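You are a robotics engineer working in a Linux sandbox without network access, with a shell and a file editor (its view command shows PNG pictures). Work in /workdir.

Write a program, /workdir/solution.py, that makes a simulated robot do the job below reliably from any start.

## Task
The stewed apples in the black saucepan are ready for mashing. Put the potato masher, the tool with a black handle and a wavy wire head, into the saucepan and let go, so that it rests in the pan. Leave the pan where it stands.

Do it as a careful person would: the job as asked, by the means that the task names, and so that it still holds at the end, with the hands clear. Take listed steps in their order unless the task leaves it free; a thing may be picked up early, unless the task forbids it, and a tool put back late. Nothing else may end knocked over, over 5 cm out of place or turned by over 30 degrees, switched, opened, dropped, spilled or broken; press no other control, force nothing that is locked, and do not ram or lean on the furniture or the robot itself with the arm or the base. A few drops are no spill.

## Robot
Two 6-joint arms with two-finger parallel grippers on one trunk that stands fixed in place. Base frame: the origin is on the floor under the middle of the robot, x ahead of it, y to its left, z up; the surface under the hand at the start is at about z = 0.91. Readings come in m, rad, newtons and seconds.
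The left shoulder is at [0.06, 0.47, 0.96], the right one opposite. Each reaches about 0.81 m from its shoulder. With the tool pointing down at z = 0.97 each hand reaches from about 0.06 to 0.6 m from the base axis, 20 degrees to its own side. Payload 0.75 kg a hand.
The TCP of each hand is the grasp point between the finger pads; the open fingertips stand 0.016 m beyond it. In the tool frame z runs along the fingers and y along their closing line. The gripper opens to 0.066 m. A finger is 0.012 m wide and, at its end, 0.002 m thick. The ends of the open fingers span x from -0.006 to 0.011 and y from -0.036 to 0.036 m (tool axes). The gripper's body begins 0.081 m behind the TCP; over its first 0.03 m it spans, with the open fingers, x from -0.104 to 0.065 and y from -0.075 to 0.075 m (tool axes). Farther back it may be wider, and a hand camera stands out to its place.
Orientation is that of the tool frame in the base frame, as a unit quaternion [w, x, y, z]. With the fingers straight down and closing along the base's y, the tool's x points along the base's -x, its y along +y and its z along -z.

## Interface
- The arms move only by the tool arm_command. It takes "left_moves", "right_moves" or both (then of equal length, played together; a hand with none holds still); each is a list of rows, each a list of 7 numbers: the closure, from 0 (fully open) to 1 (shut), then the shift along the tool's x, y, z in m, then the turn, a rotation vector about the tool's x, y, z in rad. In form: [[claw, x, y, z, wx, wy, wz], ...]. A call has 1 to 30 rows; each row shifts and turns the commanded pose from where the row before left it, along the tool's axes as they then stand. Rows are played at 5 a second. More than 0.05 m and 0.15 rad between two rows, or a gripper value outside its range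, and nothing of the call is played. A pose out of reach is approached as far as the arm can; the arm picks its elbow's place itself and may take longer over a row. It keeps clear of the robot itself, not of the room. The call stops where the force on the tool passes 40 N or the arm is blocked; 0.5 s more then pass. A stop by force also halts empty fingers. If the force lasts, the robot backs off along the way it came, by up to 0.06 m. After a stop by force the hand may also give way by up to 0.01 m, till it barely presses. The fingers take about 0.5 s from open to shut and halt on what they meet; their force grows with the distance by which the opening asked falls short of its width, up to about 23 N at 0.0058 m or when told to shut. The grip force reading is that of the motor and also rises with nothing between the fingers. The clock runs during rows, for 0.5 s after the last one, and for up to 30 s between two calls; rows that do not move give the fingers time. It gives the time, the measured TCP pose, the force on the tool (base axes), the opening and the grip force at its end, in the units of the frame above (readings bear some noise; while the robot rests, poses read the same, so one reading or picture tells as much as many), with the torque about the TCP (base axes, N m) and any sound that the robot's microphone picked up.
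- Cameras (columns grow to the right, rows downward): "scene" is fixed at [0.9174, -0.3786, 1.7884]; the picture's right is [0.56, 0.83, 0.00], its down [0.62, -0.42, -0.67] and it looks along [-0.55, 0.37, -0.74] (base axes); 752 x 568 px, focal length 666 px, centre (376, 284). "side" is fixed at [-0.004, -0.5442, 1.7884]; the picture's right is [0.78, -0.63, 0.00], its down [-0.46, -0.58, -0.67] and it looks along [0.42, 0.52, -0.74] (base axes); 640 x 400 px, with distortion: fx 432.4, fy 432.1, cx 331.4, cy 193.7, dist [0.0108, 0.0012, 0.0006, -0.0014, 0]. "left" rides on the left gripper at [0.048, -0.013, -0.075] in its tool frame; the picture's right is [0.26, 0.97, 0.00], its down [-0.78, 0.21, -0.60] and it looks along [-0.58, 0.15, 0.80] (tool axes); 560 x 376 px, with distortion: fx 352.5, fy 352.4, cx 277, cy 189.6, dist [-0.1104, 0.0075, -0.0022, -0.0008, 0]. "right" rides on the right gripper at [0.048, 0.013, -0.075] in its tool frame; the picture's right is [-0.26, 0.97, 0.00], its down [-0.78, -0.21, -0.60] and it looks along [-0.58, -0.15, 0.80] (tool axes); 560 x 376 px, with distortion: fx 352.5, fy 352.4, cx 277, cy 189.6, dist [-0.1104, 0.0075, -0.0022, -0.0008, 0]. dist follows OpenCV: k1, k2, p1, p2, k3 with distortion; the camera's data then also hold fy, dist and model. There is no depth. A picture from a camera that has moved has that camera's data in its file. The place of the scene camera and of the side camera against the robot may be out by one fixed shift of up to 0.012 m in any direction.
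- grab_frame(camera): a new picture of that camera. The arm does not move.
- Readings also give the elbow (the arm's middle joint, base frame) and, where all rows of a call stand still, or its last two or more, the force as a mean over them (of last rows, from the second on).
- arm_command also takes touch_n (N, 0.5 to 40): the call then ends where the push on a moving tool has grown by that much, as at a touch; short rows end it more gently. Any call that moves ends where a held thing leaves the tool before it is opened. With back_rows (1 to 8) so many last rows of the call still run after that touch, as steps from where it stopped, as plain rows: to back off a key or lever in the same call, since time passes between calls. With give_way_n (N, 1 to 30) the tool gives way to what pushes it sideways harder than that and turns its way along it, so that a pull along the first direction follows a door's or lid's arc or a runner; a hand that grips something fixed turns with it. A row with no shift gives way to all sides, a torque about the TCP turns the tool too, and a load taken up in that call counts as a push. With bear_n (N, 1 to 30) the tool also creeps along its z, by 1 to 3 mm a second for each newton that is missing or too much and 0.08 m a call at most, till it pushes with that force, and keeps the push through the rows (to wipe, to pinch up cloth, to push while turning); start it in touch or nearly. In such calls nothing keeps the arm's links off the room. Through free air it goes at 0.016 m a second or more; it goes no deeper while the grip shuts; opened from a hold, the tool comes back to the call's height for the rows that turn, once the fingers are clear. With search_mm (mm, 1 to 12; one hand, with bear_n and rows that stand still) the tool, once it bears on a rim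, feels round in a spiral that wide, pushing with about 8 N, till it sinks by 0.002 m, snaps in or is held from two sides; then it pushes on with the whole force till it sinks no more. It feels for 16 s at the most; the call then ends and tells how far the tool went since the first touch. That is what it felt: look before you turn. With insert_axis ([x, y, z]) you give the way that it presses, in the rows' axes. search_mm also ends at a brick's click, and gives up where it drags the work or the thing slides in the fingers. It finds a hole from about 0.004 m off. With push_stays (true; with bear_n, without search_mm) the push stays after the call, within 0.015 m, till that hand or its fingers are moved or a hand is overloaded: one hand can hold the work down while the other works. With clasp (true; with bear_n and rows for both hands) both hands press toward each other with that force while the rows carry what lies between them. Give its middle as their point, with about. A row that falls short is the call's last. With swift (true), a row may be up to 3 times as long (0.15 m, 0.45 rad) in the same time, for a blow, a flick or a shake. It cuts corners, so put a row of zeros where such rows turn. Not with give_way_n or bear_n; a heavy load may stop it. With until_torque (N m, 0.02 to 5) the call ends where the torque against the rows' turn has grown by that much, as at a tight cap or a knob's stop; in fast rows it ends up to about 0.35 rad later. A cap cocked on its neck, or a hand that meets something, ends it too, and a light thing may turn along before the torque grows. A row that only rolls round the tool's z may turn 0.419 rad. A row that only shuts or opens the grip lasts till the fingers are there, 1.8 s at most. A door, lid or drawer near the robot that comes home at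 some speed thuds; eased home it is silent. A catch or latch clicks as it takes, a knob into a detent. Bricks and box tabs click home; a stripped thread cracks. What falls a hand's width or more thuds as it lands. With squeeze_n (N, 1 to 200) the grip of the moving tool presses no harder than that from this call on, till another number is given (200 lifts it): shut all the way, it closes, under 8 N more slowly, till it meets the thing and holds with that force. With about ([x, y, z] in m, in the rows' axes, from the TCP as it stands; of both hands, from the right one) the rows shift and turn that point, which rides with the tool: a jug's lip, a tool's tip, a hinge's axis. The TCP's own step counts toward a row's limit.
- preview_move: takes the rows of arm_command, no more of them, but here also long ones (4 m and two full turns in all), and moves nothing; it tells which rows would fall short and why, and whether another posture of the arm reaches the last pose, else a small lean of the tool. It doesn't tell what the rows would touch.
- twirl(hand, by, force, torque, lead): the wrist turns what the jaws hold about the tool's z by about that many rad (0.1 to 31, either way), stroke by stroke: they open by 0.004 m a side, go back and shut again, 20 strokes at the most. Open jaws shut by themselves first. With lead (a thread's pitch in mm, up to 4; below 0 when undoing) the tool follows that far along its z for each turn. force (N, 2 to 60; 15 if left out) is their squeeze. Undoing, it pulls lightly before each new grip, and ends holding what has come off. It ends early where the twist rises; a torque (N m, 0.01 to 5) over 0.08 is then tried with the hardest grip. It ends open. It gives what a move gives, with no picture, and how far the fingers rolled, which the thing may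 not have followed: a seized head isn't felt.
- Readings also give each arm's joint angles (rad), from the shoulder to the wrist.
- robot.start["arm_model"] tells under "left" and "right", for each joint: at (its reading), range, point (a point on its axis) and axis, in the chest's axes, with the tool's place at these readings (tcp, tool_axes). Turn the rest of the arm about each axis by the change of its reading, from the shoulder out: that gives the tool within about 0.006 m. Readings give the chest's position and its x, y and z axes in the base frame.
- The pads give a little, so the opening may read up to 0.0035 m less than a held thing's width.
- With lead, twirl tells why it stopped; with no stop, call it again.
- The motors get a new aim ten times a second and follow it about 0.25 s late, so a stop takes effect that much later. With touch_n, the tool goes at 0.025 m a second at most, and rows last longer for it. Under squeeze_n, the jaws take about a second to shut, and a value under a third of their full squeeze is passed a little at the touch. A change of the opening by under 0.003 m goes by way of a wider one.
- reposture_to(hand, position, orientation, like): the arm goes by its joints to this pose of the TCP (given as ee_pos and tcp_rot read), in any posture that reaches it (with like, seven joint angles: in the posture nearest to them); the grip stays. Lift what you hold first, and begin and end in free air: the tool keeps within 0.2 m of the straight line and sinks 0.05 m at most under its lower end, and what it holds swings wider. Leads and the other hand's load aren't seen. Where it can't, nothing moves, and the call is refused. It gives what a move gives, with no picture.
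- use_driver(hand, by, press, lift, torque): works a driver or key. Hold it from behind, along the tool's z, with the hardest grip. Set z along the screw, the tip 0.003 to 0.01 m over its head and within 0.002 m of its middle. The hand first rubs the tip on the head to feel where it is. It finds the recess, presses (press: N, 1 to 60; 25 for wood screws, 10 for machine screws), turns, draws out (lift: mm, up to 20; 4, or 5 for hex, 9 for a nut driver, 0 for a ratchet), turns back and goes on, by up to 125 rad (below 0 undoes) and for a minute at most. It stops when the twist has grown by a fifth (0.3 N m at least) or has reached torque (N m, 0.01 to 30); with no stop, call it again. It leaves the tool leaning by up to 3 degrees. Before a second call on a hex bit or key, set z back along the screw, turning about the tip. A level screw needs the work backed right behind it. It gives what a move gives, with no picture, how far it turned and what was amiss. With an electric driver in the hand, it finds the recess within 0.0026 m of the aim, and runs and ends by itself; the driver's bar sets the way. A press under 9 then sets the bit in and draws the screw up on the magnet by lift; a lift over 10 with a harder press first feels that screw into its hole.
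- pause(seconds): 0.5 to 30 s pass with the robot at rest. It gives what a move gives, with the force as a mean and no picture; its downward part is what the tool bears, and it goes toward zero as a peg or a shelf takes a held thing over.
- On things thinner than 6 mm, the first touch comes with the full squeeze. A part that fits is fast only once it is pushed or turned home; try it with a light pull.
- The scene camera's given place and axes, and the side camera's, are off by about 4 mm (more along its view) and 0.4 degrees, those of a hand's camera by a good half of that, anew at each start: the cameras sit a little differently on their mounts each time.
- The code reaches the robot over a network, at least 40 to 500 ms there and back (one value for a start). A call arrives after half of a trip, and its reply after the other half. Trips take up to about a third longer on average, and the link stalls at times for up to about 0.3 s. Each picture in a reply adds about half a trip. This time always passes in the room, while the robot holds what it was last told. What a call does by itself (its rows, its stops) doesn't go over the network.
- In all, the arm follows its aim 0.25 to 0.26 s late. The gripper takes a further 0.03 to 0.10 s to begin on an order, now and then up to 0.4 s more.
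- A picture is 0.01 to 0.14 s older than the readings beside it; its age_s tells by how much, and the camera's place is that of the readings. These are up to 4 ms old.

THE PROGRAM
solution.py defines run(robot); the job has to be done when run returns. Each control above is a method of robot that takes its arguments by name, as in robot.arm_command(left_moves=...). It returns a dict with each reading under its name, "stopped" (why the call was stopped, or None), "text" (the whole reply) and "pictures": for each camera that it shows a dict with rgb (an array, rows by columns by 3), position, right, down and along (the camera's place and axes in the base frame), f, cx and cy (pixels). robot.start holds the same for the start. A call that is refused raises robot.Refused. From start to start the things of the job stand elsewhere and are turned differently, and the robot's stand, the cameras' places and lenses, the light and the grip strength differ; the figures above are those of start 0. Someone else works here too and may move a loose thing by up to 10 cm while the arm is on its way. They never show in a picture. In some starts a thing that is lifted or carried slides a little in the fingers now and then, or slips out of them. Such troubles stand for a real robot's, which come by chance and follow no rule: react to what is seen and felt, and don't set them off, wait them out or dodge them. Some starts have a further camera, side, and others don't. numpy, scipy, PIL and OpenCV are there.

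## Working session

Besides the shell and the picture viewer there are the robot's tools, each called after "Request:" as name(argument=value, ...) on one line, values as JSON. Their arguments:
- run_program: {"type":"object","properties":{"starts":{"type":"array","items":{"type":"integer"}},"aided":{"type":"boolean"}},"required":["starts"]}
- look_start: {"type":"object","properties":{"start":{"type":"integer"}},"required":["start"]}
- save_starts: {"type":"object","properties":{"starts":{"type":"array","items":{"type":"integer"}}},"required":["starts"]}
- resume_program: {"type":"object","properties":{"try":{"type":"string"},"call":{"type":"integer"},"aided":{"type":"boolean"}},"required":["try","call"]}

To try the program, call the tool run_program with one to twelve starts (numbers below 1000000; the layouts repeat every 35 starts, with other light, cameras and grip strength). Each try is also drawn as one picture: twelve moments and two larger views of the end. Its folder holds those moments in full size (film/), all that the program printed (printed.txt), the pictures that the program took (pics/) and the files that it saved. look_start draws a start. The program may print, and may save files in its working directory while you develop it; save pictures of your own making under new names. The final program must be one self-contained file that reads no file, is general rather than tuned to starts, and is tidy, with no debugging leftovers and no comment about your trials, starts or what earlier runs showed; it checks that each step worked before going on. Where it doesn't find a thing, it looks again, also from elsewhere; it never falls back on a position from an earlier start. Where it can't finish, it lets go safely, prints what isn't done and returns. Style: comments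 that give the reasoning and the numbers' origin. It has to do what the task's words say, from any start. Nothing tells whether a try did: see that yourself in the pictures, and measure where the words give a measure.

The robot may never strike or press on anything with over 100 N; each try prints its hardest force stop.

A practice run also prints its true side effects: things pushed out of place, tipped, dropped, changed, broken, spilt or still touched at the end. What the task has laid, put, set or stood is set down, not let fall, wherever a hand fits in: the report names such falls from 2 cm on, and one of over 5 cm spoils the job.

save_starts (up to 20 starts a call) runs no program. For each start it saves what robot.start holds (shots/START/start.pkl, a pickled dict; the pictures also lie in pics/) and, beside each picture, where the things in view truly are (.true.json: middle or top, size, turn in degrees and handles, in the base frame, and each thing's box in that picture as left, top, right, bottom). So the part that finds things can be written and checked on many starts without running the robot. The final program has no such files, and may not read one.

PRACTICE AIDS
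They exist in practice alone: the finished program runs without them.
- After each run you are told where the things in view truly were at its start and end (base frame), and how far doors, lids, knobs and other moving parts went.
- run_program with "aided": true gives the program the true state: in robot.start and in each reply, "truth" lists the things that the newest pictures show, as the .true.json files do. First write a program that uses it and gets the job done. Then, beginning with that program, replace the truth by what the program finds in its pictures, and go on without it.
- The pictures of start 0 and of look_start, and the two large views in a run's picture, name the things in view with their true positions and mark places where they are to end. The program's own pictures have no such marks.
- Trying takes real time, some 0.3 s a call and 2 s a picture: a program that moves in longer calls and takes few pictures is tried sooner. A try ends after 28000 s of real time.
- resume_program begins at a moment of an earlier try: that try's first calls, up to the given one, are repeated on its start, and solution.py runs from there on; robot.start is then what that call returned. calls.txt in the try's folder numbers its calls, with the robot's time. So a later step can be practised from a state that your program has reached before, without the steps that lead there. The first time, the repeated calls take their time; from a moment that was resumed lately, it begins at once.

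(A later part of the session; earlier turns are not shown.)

```bash
cd /workdir; cat src/p3.py
```

```text
# -------------------------------------------------------------------- moving

class Setback(Exception):
    """A step didn't work; the job is taken up again from a fresh look."""


def between(start, goal, step, angle):
    """Poses on the straight way to goal, at most step and angle apart."""
    shift = goal[:3, 3] - start[:3, 3]
    rotation = Rotation.from_matrix(start[:3, :3].T @ goal[:3, :3]).as_rotvec()
    count = int(max(norm(shift) / step, norm(rotation) / angle)) + 1
    share = np.arange(1, count + 1) / count
    return pose(start[:3, :3] @ turn(rotation, share), start[:3, 3] + share[:, None] * shift)


def droop(masher):
    """Points on the arc that the handle's end sweeps, down to the counter, if
    the masher slides to the fingertips and swings from them."""
    swing = radians([[25], [50], [75], [100]])
    points = carried(unrolled(masher), HOLD * X + 0.1 * (np.cos(swing) * X - np.sin(swing) * Z))
    return np.maximum(points, (-np.inf, -np.inf, COUNTER + 0.03))


class Arm:
    """One arm, steered so that its measured pose follows the poses given.

    Friction and weight hold each joint behind its aim, by an angle that
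    depends on the way it last turned. These lags are learnt as the arm moves
    and added to the aims.
    """

    def __init__(self, robot, hand):
        self.robot, self.hand = robot, hand
        self.read(robot.start)
        self.home = self.aim = self.tool
        self.closure = 0.0
        self.held = None                # the masher's pose in the tool frame
        self.way = np.zeros(6, int)     # 1 where a joint's angle last grew
        self.lags = np.zeros((2, 6))
        self.lags[0, 1] = -0.03         # the shoulder's, while it lifts

    def read(self, reply):
        w, x, y, z = reply[f"{self.hand}_tcp_rot"]
        self.tool = pose(Rotation.from_quat([x, y, z, w]).as_matrix(), reply[f"{self.hand}_ee_pos"])
        self.opening = reply[f"{self.hand}_gripper_width"]

    def look(self, close_up=True):
        picture = self.robot.grab_frame(camera=self.hand)["pictures"][self.hand]
        return View(picture, self.tool, self.opening, close_up)

    def play(self, aims):
        """Send the aims as rows. Returns why the arm stopped, if it did."""
        rows = []
        for goal in aims:
            for aim in between(self.aim, goal, 0.049, 0.148):      # a row's limits
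                step = inv(self.aim) @ aim
                rotation = Rotation.from_matrix(step[:3, :3]).as_rotvec()
                rows.append([float(value) for value in (self.closure, *step[:3, 3], *rotation)])
                self.aim = aim
        for first in range(0, len(rows), 30):
            try:
                reply = self.robot.arm_command(**{f"{self.hand}_moves": rows[first:first + 30]})
            except self.robot.Refused as refusal:       # it may have moved all the same
                reply = {**self.robot.pause(seconds=0.5), "stopped": str(refusal)}
            self.read(reply)
            if reply["stopped"]:
                self.aim = self.tool    # after a stop, rows go on from where the tool is
                return reply["stopped"]
        return None

    def track(self, angles):
        """Pass through the joint angles, and learn the lags at the last."""
        each = np.arange(6)
        aims, last = [], joints(self.tool, self.hand)
        for wanted in angles:
            moves = abs(wanted - last) > 0.002
            self.way = np.where(moves, wanted > last, self.way)
            last = np.where(moves, wanted, last)
            aims.append(wanted + self.lags[self.way, each])
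        stopped = self.play(tool_pose(np.array(aims), self.hand))
        if not stopped:
            # A larger lag than friction explains comes from a touch.
            lags = aims[-1] - joints(self.tool, self.hand)
            self.lags[self.way, each] = np.clip(lags, -0.07, [0.03, 0.015, 0.03, 0.07, 0.07, 0.07])
        return stopped

    def follow(self, tools, step):
        """Pass through the tool poses, by about step in each row."""
        path = [self.tool]
        for tool in tools:
            path.extend(between(path[-1], tool, step, 4 * step))
        angles = joints(np.array(path[1:]), self.hand)
        stalls = 0
        while (stopped := self.track(angles)) and stalls < 3:
            # With the elbow nearly straight, its friction alone can read as 40 N.
            now = joints(self.tool, self.hand)
            if "force" not in stopped or now[2] > 0.8:
                break
            passed = norm(angles - now, axis=1).argmin()
            angles = angles[passed:]
            stalls += passed == 0
        return stopped

    def settle(self, goal, tolerance, step=0.01):
        for _ in range(3):
            stopped = self.follow([goal], step)
            if stopped or norm(self.tool[:3, 3] - goal[:3, 3]) < tolerance:
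                break
        return stopped

    def set_opening(self, opening):
        self.closure = 1 - opening / FULL_OPENING
        # The fingers need up to 0.5 s to begin and 0.5 s for their way.
        return self.play([self.aim] * 5)

    def travel(self, goal, scene):
        """Go by the joints to goal, swinging up as far as the way needs."""
        ends = joints(np.array([self.tool, goal]), self.hand)
        count = int((abs(ends[1] - ends[0]) / [0.04, 0.05, 0.07, 0.09, 0.09, 0.1]).max()) + 3
        path = tool_pose(np.linspace(*ends, count), self.hand)
        heights = np.arange(0, 0.3, 0.015)[:, None]
        tools = raised(path, self.hand, heights)
        centres, radii = arm_balls(tools, self.hand)
        points = carried(tools, both_fingers(self.opening))
        if self.held is not None:
            mashers = tools @ self.held
            points = np.concatenate([points, carried(mashers, MASHER_POINTS), droop(mashers)], -2)
        centres = np.concatenate([centres, points], -2)
        radii = np.r_[radii, [0.005] * points.shape[-2]]
        blocked = ((gap_to_pan(centres, scene.pan) - radii < 0.035)
                   | (scene.headroom(centres) - radii < 0.02))
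        if self.held is None:
            # The masher counts as a ball round each of five points on its axis.
            for point, radius in zip(carried(scene.masher, xyz(np.linspace(0, 0.24, 5), 0, 0)),
                                     (0.06, 0.06, 0.05, 0.045, 0.045)):
                blocked |= norm(centres - point, axis=-1) - radii < radius
        need = ((heights + 0.015) * blocked.any(-1)).max(0)
        need = maximum_filter1d(need, 5)
        lift = np.minimum(np.maximum.accumulate(need), np.maximum.accumulate(need[::-1])[::-1])
        return self.follow([*raised(path, self.hand, lift), goal], 0.035)

    def holds(self):
        return self.held is not None and self.opening > 0.015

    def check(self, stopped):
        if self.held is not None and not self.holds():
            raise Setback("the masher slipped out of the fingers")
        if stopped:
            raise Setback(stopped)

    def let_go(self):
        """Open a little and draw the fingers straight back."""
        self.held = None
        for _ in range(3):      # a stop halts the fingers too
            if not self.set_opening(np.clip(self.opening + 0.012, RELEASE_OPENING, FULL_OPENING)):
                break
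        self.follow([self.tool @ pose(position=-0.04 * Z)], 0.01)
        self.closure = 0.0


# ------------------------------------------------------------------- the job

def grasp_pose(masher, grip, opening):
    """The tool 2 mm deeper than grip, if the fingertips then clear the counter
    by 3 mm."""
    tool = unrolled(masher) @ grip
    counter = carried(masher, HOLD * X)[2] - (LYING_HEIGHT - COUNTER)
    lowest = carried(tool, both_fingers(opening))[:, 2].min()
    return shifted(tool, max(counter + 0.003 - lowest, -0.002) * Z)


class Job:
    def __init__(self, robot):
        self.robot = robot
        self.arms = {hand: Arm(robot, hand) for hand in SHOULDERS}
        self.cameras = [name for name in ("scene", "side") if name in robot.start["pictures"]]
        self.scene = None
        self.pans_seen = {}     # where each fixed camera last put the pan
        self.refuted = []       # poses at which a close look showed no masher
        self.detours = 0
        self.resting = None     # the masher from the pan's middle, as a hand saw it in there

    # Looking

    def fixed_views(self):
        return {name: View(self.robot.grab_frame(camera=name)["pictures"][name])
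                for name in self.cameras}

    def lookout_views(self):
        """Pictures from both hands, swept 0.3 above the counter."""
        views = {}
        for hand, inward in (("right", 1), ("left", -1)):
            arm = self.arms[hand]
            for waist in (0, 0.55, 1.1):
                lookout = tool_pose(np.array([inward * waist, 0.1, 0.95, 0, 2.05, 0]), hand)
                arm.check(arm.follow([lookout], 0.03))
                views[hand, waist] = arm.look(close_up=False)
            arm.check(arm.follow([arm.home], 0.03))
        return views

    def locate(self, views):
        """The scene in these views and the masher's match; None without a pan."""
        pans = {name: find_pan(view) for name, view in views.items()}
        pans = {name: pan for name, (pan, match) in pans.items() if match > 0.28}
        if not pans:
            return None, 0
        self.pans_seen = {name: pans[name] for name in self.cameras if name in pans}
        heading = turn(Z, pan_heading([(views[name], pan) for name, pan in pans.items()]))
        pan = pose(heading, np.mean(list((self.pans_seen or pans).values()), 0)[:3, 3])
        for name, seen in pans.items():
            views[name].align(seen @ pose(heading), pan)

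        views = list(views.values())
        guesses = [masher for view in views for masher in mashers_on_counter(view)]
        guesses += mashers_at_rim([view for view in views if view.pan is not None], pan)
        expected = [] if self.resting is None else [shifted(self.resting, pan[:3, 3])]
        fits = []
        for guess in guesses + expected:
            masher, match = fit_masher(views, guess, hold_frame(guess),
                                       [0.005, 0.005, 0.004, 0.2, 0.03, 0.03])
            # What a hand's close look has borne out or refuted counts too.
            fits.append((masher, match + 0.2 * sum(apart(masher, other) < 0.03 for other in expected)
                         - 0.1 * sum(apart(masher, other) < 0.02 for other in self.refuted)))
        masher, match = best_of(fits)
        return Scene(masher, pan, bare_counter(views[0], masher)), match

    def survey(self):
        """Find pan and masher afresh. Returns the masher's match."""
        scene, match = self.locate(self.fixed_views())
        if match < 0.36:
            scene, match = self.locate({**self.fixed_views(), **self.lookout_views()})
        if scene is None:
            raise Setback("the saucepan is in none of the pictures")
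        self.scene, self.resting = scene, None
        if match < 0.28:
            raise Setback("the masher is in none of the pictures")
        return match

    def pan_has_moved(self):
        """Whether the fixed cameras see the rim elsewhere now; if so, follow it."""
        shifts = []
        for name, view in self.fixed_views().items():
            if name in self.pans_seen:
                before = self.pans_seen[name]
                now, match = fit_pan(view, before, 0.12)
                if match > max(0.25, rim_match(view, before) + 0.15):
                    shifts.append((now - before)[:3, 3] * (1, 1, 0))
        if not shifts or norm(np.mean(shifts, 0)) < 0.006:
            return False
        shift = np.mean(shifts, 0)
        self.scene.pan = shifted(self.scene.pan, shift)
        self.pans_seen = {name: shifted(pan, shift) for name, pan in self.pans_seen.items()}
        return True

    def sight_pan(self, arm, view, spread, least=0.45):
        """Take the pan to be where this hand finds it, tilted by the hand's own error."""
        pan, match = fit(lambda pan, level: rim_match(view, pan, level), self.scene.pan,
                         pose(position=arm.tool[:3, 3]), spread)
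        if match < least:
            raise Setback("the saucepan is not where it was seen")
        self.scene.pan = pan

    def sight_masher(self, arm, spread, least):
        guess, view = self.scene.masher, arm.look()
        # An outstretched hand's camera looks over the masher from close by.
        if view.shows(carried(guess, xyz(HANDLE_X, 0, 0))).mean() < 0.2:
            return
        masher, match = fit_masher([view], guess, hold_frame(guess), spread)
        # It matches less with the wire out of view, and against the pan.
        least *= both(1, ramp(view.shows(carried(masher, WIRE)).mean(), 0, 0.2))
        if gap_to_pan(carried(guess, MASHER_POINTS), self.scene.pan).min() < 0.03:
            least *= 0.7
        if match < least:
            self.refuted.append(guess)
            raise Setback("the masher is not where it was seen")
        self.scene.masher = masher

    def sight_held(self, arm):
        """Follow the masher as it slides or pivots between the pads. Returns
        the view, less what the handle hides."""
        view = arm.look()
        arm.held = held_masher(view, arm.tool, arm.held)
        sides = [handle_outline(arm.tool @ arm.held, view.origin, side) for side in (-1, 1)]
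        view.hide(np.vstack([outline + 0.002 * outward for outline, outward in sides]))
        return view

    def sight_resting(self, arm):
        view, scene = arm.look(), self.scene
        self.sight_pan(arm, view, [0.008, 0.008, 0.005, 0.03, 0.03, 0])
        view.align(scene.pan, scene.pan)
        masher, match = resting_masher(view, scene.pan, masher_angles(scene.masher)[0])
        # Apples and steam alone match by 0.1 at the most.
        if match < 0.2 or not head_is_in(masher, scene.pan):
            self.refuted.append(scene.masher)
            raise Setback("the masher is not seen resting in the pan")
        scene.masher, self.resting = masher, shifted(masher, -scene.pan[:3, 3])

    # Handling

    def choose_release(self, grip, hand, near=None, within=1.0):
        costs = release_costs(grip, hand, self.scene)
        if near is not None:
            costs += cost(apart(RELEASES, near), 0, within)
        if not np.isfinite(costs.min()) or lean_of(inv(grip)) < BLIND_LEAN:
            raise Setback("held like this, the masher can't be set into the pan")
        return RELEASES[costs.argmin()]

    def choose_spot(self, arm, wanted):
        """The pose nearest to wanted in which the masher can be laid down as
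        it is now held, rolled as it was taken."""
        roll = inv(unrolled(self.scene.masher)) @ self.scene.masher
        spots = np.concatenate([[wanted], parking_spots(self.scene)[0]]) @ roll
        costs = (50 * apart(spots, wanted) + parking_costs(spots, self.scene)
                 + reach_cost(spots @ laying_grip(arm.held), arm.hand, self.scene, RELEASE_OPENING))
        return spots[costs.argmin()]

    def measure_pan(self, arm, grip):
        """Look at the pan from just above the release. This is done first, as
        the masher in the fingers will hide most of the rim."""
        tool = self.scene.pan @ self.choose_release(grip, arm.hand) @ grip @ pose(position=-0.04 * Z)
        arm.check(arm.travel(raised(tool, arm.hand, 0.06), self.scene))
        self.pan_has_moved()
        self.sight_pan(arm, arm.look(), [0.012, 0.012, 0.006, 0.04, 0.04, 0])

    def hover(self, arm, grip):
        """Look at the masher from above the place of this grip."""
        tool = unrolled(self.scene.masher) @ grip
        middle = (tool[:3, 3] + carried(self.scene.masher, 0.125 * X)) / 2
        arm.check(arm.travel(look_pose(tool, arm.hand, middle), self.scene))
        self.sight_masher(arm, [0.014, 0.014, 0.006, 0.2, 0.06, 0.07], 0.4)

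    def close_on(self, arm, grip, opening):
        """Come down on the masher, aim by a last picture and shut the fingers."""
        tool = grasp_pose(self.scene.masher, grip, opening)
        arm.check(arm.follow([raised(tool, arm.hand, 0.07), raised(tool, arm.hand, 0.03)], 0.02))
        self.sight_masher(arm, [0.005, 0.005, 0.004, 0.08, 0.03, 0.03], 0.3)
        arm.closure = 1 - opening / FULL_OPENING
        tool = grasp_pose(self.scene.masher, grip, opening)
        if arm.settle(tool, 0.003, 0.005):      # a fingertip may have met the counter
            arm.settle(shifted(tool, 0.004 * Z), 0.003, 0.005)
        if norm(arm.tool[:3, 3] - tool[:3, 3]) > 0.009:
            raise Setback("the fingers didn't get round the masher")
        arm.check(arm.set_opening(0))

    def lift(self, arm):
        """Up by 0.04, and away from the pan's wall if that is near."""
        ways = np.vstack([np.zeros(3), circle(0.025, count=12)])
        tools = shifted(raised(arm.tool, arm.hand, 0.04), ways)
        gaps = gap_to_pan(carried(tools @ arm.held, MASHER_POINTS), self.scene.pan) - MASHER_RADII
        return arm.follow([tools[np.minimum(gaps.min(-1), 0.015).argmax()]], 0.01)

    def take(self, arm, grip):
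        self.hover(arm, grip)
        self.close_on(arm, grip, GRASP_OPENING)
        # The handle is 0.029 thick; the pads give, and it may sit behind them.
        if not 0.02 < arm.opening < 0.034:
            raise Setback("the fingers missed the handle")
        held = inv(arm.tool) @ self.scene.masher
        arm.held = shifted(held, -carried(held, HOLD * X)[1] * Y)    # the fingers centre it
        arm.check(self.lift(arm))
        self.sight_held(arm)

    def drag(self, arm, grip):
        self.hover(arm, grip)
        plan = plan_drag(self.scene, arm.hand)      # anew, as millimetres of reach count
        if not np.isfinite(plan.cost):
            raise Setback("the masher is out of reach")
        self.close_on(arm, plan.grip, FULL_OPENING)
        if arm.opening < 0.0005:
            raise Setback("the fingers missed the masher")
        goal = shifted(plan.drag_to, (arm.tool[2, 3] + 0.012 - plan.drag_to[2, 3]) * Z)
        arm.check(arm.follow([shifted(arm.tool, 0.012 * Z), goal, shifted(goal, -0.008 * Z)], 0.01))
        arm.let_go()

    def park(self, arm, wanted):
        for _ in range(2):
            spot = self.choose_spot(arm, wanted)
            arm.check(arm.travel(raised(spot @ laying_grip(arm.held), arm.hand, 0.04), self.scene))
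            self.sight_held(arm)
            if np.allclose(spot, self.choose_spot(arm, wanted)):
                break
        tool = spot @ laying_grip(arm.held)
        arm.check(arm.follow([raised(tool, arm.hand, 0.02)], 0.01))
        # A stop by force here is the counter, so it is as good as arriving.
        arm.settle(raised(tool, arm.hand, 0.006), 0.003, 0.005)
        arm.let_go()

    def put_in(self, arm):
        def tool_before(way):
            return self.scene.pan @ drawn_back(release, way) @ inv(arm.held)

        release = None
        for _ in range(3):
            release = self.choose_release(inv(arm.held), arm.hand, release)
            arm.check(arm.travel(raised(tool_before(ENTRY), arm.hand, 0.1), self.scene))
            self.sight_held(arm)
            if not self.pan_has_moved():
                break
        release = self.choose_release(inv(arm.held), arm.hand, release, 0.05)
        entry = tool_before(ENTRY)
        arm.check(arm.follow([raised(entry, arm.hand, 0.07), entry], 0.015))
        if norm(arm.tool[:3, 3] - entry[:3, 3]) > 0.02:
            raise Setback("something is in the way into the pan")
        self.sight_held(arm)
        # On the last stretch the rim shows beside the handle, so that one
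        # picture holds both it and the masher.
        for way in (0.016, 0, 0, 0):
            release = self.choose_release(inv(arm.held), arm.hand, release, 0.03)
            arm.check(arm.settle(tool_before(way), 0.004, 0.007))
            view = self.sight_held(arm)
            with suppress(Setback):
                self.sight_pan(arm, view, [0.008, 0.008, 0.004, 0.02, 0.02, 0], 0.3)
            masher, pan = arm.tool @ arm.held, self.scene.pan
            if way == 0 and head_is_in(masher, pan) and balance_margin(masher, pan) > 0.011:
                break
        else:
            raise Setback("the masher didn't get far enough into the pan")
        self.scene.masher = masher
        arm.let_go()
        arm.check(arm.follow([raised(arm.tool, arm.hand, 0.07)], 0.015))
        self.sight_resting(arm)

    def recover(self, arm):
        """Get the hand empty and back to where it started."""
        if arm.holds():
            self.lift(arm)
            x, y, _ = carried(self.scene.masher, HOLD * X)
            with suppress(Setback):
                self.park(arm, lying_pose(x, y, masher_angles(self.scene.masher)[0]))
        if arm.closure > 0:
            arm.let_go()
        for _ in range(3):
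            if norm(arm.tool[:3, 3] - arm.home[:3, 3]) < 0.05:
                break
            if self.scene is None:
                arm.follow([arm.home], 0.03)
            else:
                arm.travel(arm.home, self.scene)

    def step(self):
        """Look, then handle the masher once. True when it is seen in the pan."""
        match = self.survey()
        is_in = head_is_in(self.scene.masher, self.scene.pan)
        if is_in and match > 0.42:
            return True
        # Each detour makes the next dearer, so that they come to an end.
        plan = make_plan(self.scene, detour=1 + 0.3 * self.detours)
        if not np.isfinite(plan.cost):
            self.refuted.append(self.scene.masher)
            raise Setback("no hand can grip the masher where it lies")
        arm = self.arms[plan.hand]
        if is_in:
            self.hover(arm, plan.grip)
            self.sight_resting(arm)
        elif plan.drag_to is not None:
            self.drag(arm, plan.grip)
            self.detours += 1
        elif plan.parking is not None:
            self.take(arm, plan.grip)
            self.park(arm, plan.parking)
            self.detours += 1
        else:
            self.measure_pan(arm, plan.grip)
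            self.take(arm, plan.grip)
            self.put_in(arm)
        return False


def run(robot):
    job = Job(robot)
    for _ in range(14):     # two to four rounds do it if nothing goes wrong
        try:
            if job.step():
                print("Done: the masher rests in the saucepan.")
                return
        except (Setback, robot.Refused) as setback:
            print(f"Trying again: {setback}")
        for arm in job.arms.values():
            job.recover(arm)
    print("Not done: the masher was not seen resting in the saucepan. The hands are empty.")
```

```bash
cd /workdir; cat src/p2.py
```

```text
# ------------------------------------------------------------------ the arms
# Link lengths and joint ranges are those of robot.start["arm_model"].

SHOULDERS = {"right": np.array([0.06, -0.47, 0.96]), "left": np.array([0.06, 0.47, 0.96])}
UPPER_ARM, FOREARM, WRIST_TO_TCP = 0.3058, 0.300, 0.200
FULL_OPENING = 0.066
CAMERA_PLACE = np.array([0.048, 0, -0.075])     # in the tool frame
CAMERA_TILT = radians(33)                       # of its line of sight to the TCP

# Balls (x, y, z, radius) in the tool frame that cover the hand behind the
# fingers: their rail, the housing, the camera and the wrist.
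HAND_BALLS = np.array(
    [(x, y, -0.093, 0.012) for x in (-0.02, 0.02) for y in np.linspace(-0.065, 0.065, 5)]
    + [(-0.08, 0, -0.107, 0.028), (0.045, -0.012, -0.09, 0.023), (0.045, 0.012, -0.09, 0.023),
       (0, 0, -0.14, 0.04), (0, 0, -0.2, 0.04)])
FOREARM_RADIUS = 0.03


def joints(tool, hand):
    """Waist, upper arm from upright, elbow from straight and the three wrist
    angles, elbow up and wrist bent down as at the start."""
    wrist = carried(tool, -WRIST_TO_TCP * Z) - SHOULDERS[hand]
    x, y, z = np.moveaxis(wrist, -1, 0)
    cosine = (x * x + y * y + z * z - UPPER_ARM ** 2 - FOREARM ** 2) / (2 * UPPER_ARM * FOREARM)
    waist, elbow = np.arctan2(y, x), np.arccos(np.clip(cosine, -1, 1))
    upper = np.arctan2(np.hypot(x, y), z) - np.arctan2(
        FOREARM * np.sin(elbow), UPPER_ARM + FOREARM * np.cos(elbow))
    rest = turn(-Y, upper + elbow) @ turn(-Z, waist) @ tool[..., :3, :3]
    return np.stack([waist, upper, elbow,
                     np.arctan2(rest[..., 1, 2], rest[..., 0, 2]),
                     np.arccos(np.clip(rest[..., 2, 2], -1, 1)),
                     np.arctan2(rest[..., 2, 1], -rest[..., 2, 0])], -1)


def elbow_place(angles, hand):
    upper_arm = turn(Z, angles[..., 0]) @ turn(Y, angles[..., 1])
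    return SHOULDERS[hand] + UPPER_ARM * upper_arm[..., 2]


def tool_pose(angles, hand):
    waist, upper, elbow, twist, bend, roll = np.moveaxis(angles, -1, 0)
    forearm = turn(Z, waist) @ turn(Y, upper + elbow)
    tool = forearm @ turn(Z, twist) @ turn(Y, bend) @ turn(Z, roll)
    return pose(tool, elbow_place(angles, hand) + FOREARM * forearm[..., 2]
                + WRIST_TO_TCP * tool[..., 2])


def raised(tool, hand, height):
    """The tool swung up by the shoulder alone, which needs no more reach."""
    out = (tool[..., :3, 3] - SHOULDERS[hand]) * (1, 1, 0)
    swing = turn(unit(np.cross(out, Z)), height / norm(out, axis=-1))
    return pose(swing, SHOULDERS[hand]) @ shifted(tool, -SHOULDERS[hand])


def arm_balls(tool, hand):
    """Centres and radii of balls that cover the hand and the forearm."""
    centres = carried(tool, HAND_BALLS[:, :3])
    wrist, elbow = centres[..., -1:, :], elbow_place(joints(tool, hand), hand)[..., None, :]
    forearm = wrist + np.linspace(0.15, 1, 7)[:, None] * (elbow - wrist)
    return np.concatenate([centres, forearm], -2), np.r_[HAND_BALLS[:, 3], [FOREARM_RADIUS] * 7]


def both_fingers(opening):
    return np.vstack([finger_points(opening, side) for side in (-1, 1)])


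# ------------------------------------------------------------------ planning

GRASP_OPENING = 0.048       # 10 mm to spare on each side of the handle
RELEASE_OPENING = 0.040     # frees the handle without reaching to the rim
BLIND_LEAN = radians(8)     # with less, the hand's camera loses the held head
CLUTTER = COUNTER + 0.07    # top of the knobs and tools that lie about
# The head's middle lies this far beyond the pan's. At 0.084 it meets the wall,
# and under 0.066 the centre of mass is outside the rim.
HEAD_OFFSET = 0.082


def cost(value, easy, limit):
    """Nothing up to easy and 1 at the limit. It rises steeply for a quarter of
    that span more, which leaves room for corrections, and is then infinite."""
    share = np.maximum((value - easy) / (limit - easy), 0)
    return np.where(share > 1.25, np.inf, share ** 2 + 10 * np.maximum(share - 1, 0))


def posture_cost(tool, hand):
    """The limits lie about 0.1 rad inside the joints' ranges. They also
    keep the elbow and the wrist from straightening, where the arm
    loses a direction of movement and its force reading runs wild."""
    _, upper, elbow, twist, bend, roll = np.moveaxis(joints(tool, hand), -1, 0)
    return (cost(upper, 1.15, 1.35) + 2 * cost(elbow, 0.85, 0.38) + cost(elbow, 2.1, 2.5)
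            + cost(abs(twist), 1.4, 2.6) + cost(bend, 0.55, 0.2) + cost(bend, 1.9, 2.12)
            + cost(abs(roll), 2.2, 2.85))


def gap_to_pan(points, pan):
    """Distance of points from the pan's wall, floor and handle."""
    x, y, z = np.moveaxis(carried(inv(pan), points), -1, 0)
    out = np.hypot(x, y) - RIM_RADIUS
    wall = np.hypot(out, np.maximum(z, 0)) - 0.002
    floor = np.where(out < 0, z + PAN_DEPTH, np.inf)
    along = np.clip(x, RIM_RADIUS + PAN_HANDLE_R, PAN_HANDLE[-1, 0])
    height = np.interp(along, PAN_HANDLE[:, 0], PAN_HANDLE[:, 2])
    handle = np.sqrt((x - along) ** 2 + y ** 2 + (z - height) ** 2) - PAN_HANDLE_R
    return np.minimum(np.minimum(wall, floor), handle)


@dataclass
class Scene:
    masher: np.ndarray
    pan: np.ndarray
    bare: np.ndarray        # as from bare_counter

    def bare_round(self, points):
        cell = np.round((points[..., :2] - (MAP_X[0, 0], MAP_Y[0, 0])) / CELL).astype(int)
        cell = np.clip(cell, 0, np.array(MAP_X.shape) - 1)
        return self.bare[cell[..., 0], cell[..., 1]]

    def headroom(self, points):
        """Height over the counter or over whatever may lie on it."""
        return points[..., 2] - np.where(self.bare_round(points) > 0, COUNTER, CLUTTER)


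def reach_cost(tool, hand, scene, opening):
    """Cost of the posture and of coming near the pan and the counter."""
    total = posture_cost(tool, hand)
    possible = np.isfinite(total)
    tool = tool[possible]
    centres, radii = arm_balls(tool, hand)
    fingers = carried(tool, both_fingers(opening))
    total[possible] += (
        cost(gap_to_pan(fingers, scene.pan).min(-1), 0.010, 0.002)
        + cost((gap_to_pan(centres, scene.pan) - radii).min(-1), 0.04, 0.012)
        + cost((centres[..., 2] - radii).min(-1) - COUNTER, 0.04, 0.02)
        + cost((scene.headroom(centres) - radii).min(-1), 0.01, -0.05))
    return total


def crowding(grips):
    """Cost of the hand's body coming near the masher that it grips."""
    centres = carried(grips, HAND_BALLS[:, :3])[:, :, None]
    gaps = norm(centres - MASHER_POINTS, axis=-1) - MASHER_RADII - HAND_BALLS[:, 3:]
    return cost(gaps.min((1, 2)), 0.02, 0.004)


def make_grips():
    """Tool poses at HOLD, in the frame of a masher that isn't
    rolled, and their costs.

    The fingers close across the handle. They may lean along it (towards the
    head if positive) and a little to its side, with the camera either way.
    """
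    lean, tilt, camera = grid(radians(np.arange(-50, 35, 8)), radians(np.arange(-16, 17, 8)), [1, -1])
    down = turn(Z, np.pi / 2 * (1 - camera)) @ turn(X, np.pi)
    grips = pose(turn(X, tilt) @ turn(Y, lean) @ down, HOLD * X)
    costs = cost(abs(tilt), 0, radians(17)) + crowding(grips)
    # For putting it into the pan, the camera has to see the head.
    blindness = np.where(camera > 0, cost(lean, radians(22), BLIND_LEAN), np.inf)
    return grips[costs < 2], costs[costs < 2], blindness[costs < 2]


GRIPS, GRIP_COSTS, GRIP_BLINDNESS = make_grips()


def look_pose(tool, hand, point):
    """The tool 0.1 higher, with the wrist bent till the camera faces point."""
    bends = pose(turn(Y, radians(np.arange(0, 46, 5))), -WRIST_TO_TCP * Z)
    tools = tool @ bends @ pose(position=WRIST_TO_TCP * Z)
    tools = raised(tools, hand, tool[2, 3] + 0.1 - tools[:, 2, 3])
    x, _, z = (carried(inv(tools), point) - CAMERA_PLACE).T
    costs = abs(np.arctan2(-x, z) - CAMERA_TILT) + 0.1 * posture_cost(tools, hand)
    return tools[costs.argmin()]


def grip_costs(masher, hand, scene):
    """Cost of taking up or laying down the masher with each of GRIPS."""
    tool = unrolled(masher)[..., None, :, :] @ GRIPS
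    return GRIP_COSTS + reach_cost(tool, hand, scene, GRASP_OPENING)


def make_releases():
    """Poses of the masher in the pan's frame at which to let go, and costs.

    Head and handle are 4 mm over where they come to rest, or the handle more
    where a finger needs the room. With the hand rolled to gain reach, the
    masher rolls off the lower finger, so that is costly.
    """
    bearing, roll, gap = grid(radians(np.arange(30, 331, 10)), radians(np.arange(-60, 61, 10)),
                              [0.004, 0.008, 0.012, 0.017, 0.022])
    lowest = carried(masher_pose(np.zeros(3), 0, RESTING_SLOPE, roll, at=0), WIRE)[..., 2].min(-1)
    head = xyz(-HEAD_OFFSET * np.cos(bearing), -HEAD_OFFSET * np.sin(bearing),
               -PAN_DEPTH + WIRE_R + 0.004 - lowest)
    run, rise = HEAD_OFFSET + RIM_RADIUS, -head[:, 2]
    slope = np.arctan2(rise, run) + (RIM_WIDTH / 2 + gap + HANDLE_R.min()) / np.hypot(rise, run)
    costs = cost(gap, 0.002, 0.022) + 2 * cost(abs(roll), 0.15, 1.05) + cost(np.cos(bearing), 0.5, 0.92)
    return masher_pose(head, bearing, slope, roll, at=0), costs


RELEASES, RELEASE_COSTS = make_releases()
ENTRY = 0.04        # drawn back by this much, the head can pass down the wall


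def drawn_back(masher, way):
    """The masher drawn back along its handle and a third of that up."""
    return shifted(masher, way * (masher[..., :3, 0] + Z / 3))


def release_costs(grip, hand, scene):
    """Cost of each of RELEASES for a tool at grip in the masher's frame."""
    masher = scene.pan @ RELEASES
    return (RELEASE_COSTS + reach_cost(masher @ grip, hand, scene, RELEASE_OPENING)
            + 0.3 * posture_cost(drawn_back(masher, ENTRY) @ grip, hand))


def head_is_in(masher, pan):
    head = (inv(pan) @ masher)[:3, 3]
    return head[2] < -0.035 and norm(head[:2]) < RIM_RADIUS


def balance_margin(masher, pan):
    """How far inside the rim the masher's centre of mass is."""
    return RIM_RADIUS - norm(carried(inv(pan) @ masher, BALANCE * X)[:2])


def laying_grip(held):
    """The tool's pose in the frame of a held masher once that lies. If it has
    swung farther than the hand can lean, the counter turns it back."""
    return inv(pivoted(held, np.clip(lean_of(held), radians(-50), radians(35))))


def parking_costs(spots, scene):
    """Lying poses should be on bare counter, off the pan and not far away."""
    points = carried(spots, MASHER_POINTS)
    # Taken at the rim's height, the gap also keeps it from under the pan's handle.
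    points[..., 2] = RIM_HEIGHT
    way = carried(spots, HOLD * X) - carried(scene.masher, HOLD * X)
    return (cost((scene.bare_round(points) - MASHER_RADII).min(-1), 0.04, 0.01)
            + cost((gap_to_pan(points, scene.pan) - MASHER_RADII).min(-1), 0.06, 0.03)
            + 0.5 * norm(way, axis=-1))


def parking_spots(scene):
    """The usable lying poses within the arms' reach, and their costs."""
    spots = lying_pose(*grid(np.arange(0.25, 0.7, 0.025), np.arange(-0.5, 0.51, 0.025),
                             radians(np.arange(0, 360, 15))))
    costs = parking_costs(spots, scene)
    return spots[np.isfinite(costs)], costs[np.isfinite(costs)]


@dataclass
class Plan:
    """A grip and what to do with it: put the masher into the pan, unless a
    parking spot is given, or a tool pose to drag it to."""
    cost: float
    hand: str
    grip: np.ndarray
    parking: np.ndarray = None
    drag_to: np.ndarray = None


def plan_carry(scene, detour):
    """The first step of the cheapest way into the pan. It may lead over one
    or two parking spots, each of which costs detour on top."""
    taking, placing, plans = {}, {}, []
    for hand in SHOULDERS:
        taking[hand] = grip_costs(scene.masher, hand, scene)
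        placing[hand] = GRIP_BLINDNESS.copy()
        for grip in np.flatnonzero(np.isfinite(GRIP_BLINDNESS)):
            placing[hand][grip] += release_costs(GRIPS[grip], hand, scene).min()
        costs = taking[hand] + placing[hand]
        plans.append(Plan(costs.min(), hand, GRIPS[costs.argmin()]))

    spots, spot_costs = parking_spots(scene)
    if len(spots) and min(plan.cost for plan in plans) > detour:
        at_spots = {hand: grip_costs(spots, hand, scene) for hand in SHOULDERS}

        def by_way_of_spots(rest):
            """For each hand, spot and grip: the cost from holding it so, if
            the rest after taking it up again costs rest[hand][grip]."""
            onward = np.min([(at_spots[hand] + rest[hand]).min(1) for hand in SHOULDERS], 0)
            return {hand: at_spots[hand] + (detour + spot_costs + onward)[:, None]
                    for hand in SHOULDERS}

        once = by_way_of_spots(placing)
        parking = by_way_of_spots({hand: np.minimum(placing[hand], once[hand].min(0))
                                   for hand in SHOULDERS})
        for hand in SHOULDERS:
            costs = taking[hand] + parking[hand]
            spot, grip = np.unravel_index(costs.argmin(), costs.shape)
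            plans.append(Plan(costs.min(), hand, GRIPS[grip], spots[spot]))
    return min(plans, key=lambda plan: plan.cost)


def plan_drag(scene, hand):
    """Pinch the head's upper arches or the handle's end, and drag the masher
    to where it can be gripped at HOLD."""
    head = carried(scene.masher, WIRE[WIRE[:, 0] == 0])
    arches = head[head[:, 2] > head[:, 2].max() - 0.012]
    yaw, pitch, short = grid(radians(np.arange(0, 360, 6)), radians(np.arange(18, 91, 3)),
                             [0, 0.006, 0.02])
    at_head = (pose(turn(Z, yaw) @ turn(Y, np.pi / 2 + pitch), (arches.min(0) + arches.max(0)) / 2)
               @ pose(position=xyz(0, 0, -short)))
    # Fingers that close askew on the head swing the masher round. Their tips
    # still get it 6 mm short, and 20 mm short it is worth a closer look.
    askew = np.sin(2 * (yaw - masher_angles(scene.masher)[0])) ** 2
    at_end = unrolled(scene.masher) @ shifted(GRIPS, (0.225 - HOLD) * X)
    tools = np.concatenate([at_head, at_end])
    costs = (np.r_[0.3 + 0.5 * askew + (short / 0.008) ** 3, GRIP_COSTS]
             + reach_cost(tools, hand, scene, FULL_OPENING) + crowding(inv(scene.masher) @ tools))
    tool = tools[costs.argmin()]

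    # As the arm folds, an outstretched hand has to point down more.
    bearing, length, dip = grid(radians(np.arange(0, 360, 10)), np.arange(0.08, 0.3, 0.04),
                                radians([0, 15, 30]))
    ways = xyz(length * np.cos(bearing), length * np.sin(bearing), 0)
    spots = shifted(scene.masher, ways)
    totals = (costs.min() + dip + parking_costs(spots, scene)
              + np.min([grip_costs(spots, other, scene).min(1) for other in SHOULDERS], 0))
    gap = gap_to_pan(carried(scene.masher, MASHER_POINTS), scene.pan).min()
    for share in (0.25, 0.5, 0.75, 1):
        goals = shifted(tool @ pose(turn(Y, share * dip)), share * ways)
        points = carried(shifted(scene.masher, share * ways), MASHER_POINTS)
        totals += reach_cost(goals, hand, scene, FULL_OPENING) / 4
        totals[gap_to_pan(points, scene.pan).min(-1) < min(gap, 0.02)] = np.inf
    return Plan(totals.min(), hand, inv(unrolled(scene.masher)) @ tool, drag_to=goals[totals.argmin()])


def make_plan(scene, detour):
    plan = plan_carry(scene, detour)
    if plan.cost > 3 + detour:
        drag = min((plan_drag(scene, hand) for hand in SHOULDERS), key=lambda plan: plan.cost)
        if drag.cost + 2 * detour < plan.cost:
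            return drag
    return plan
```

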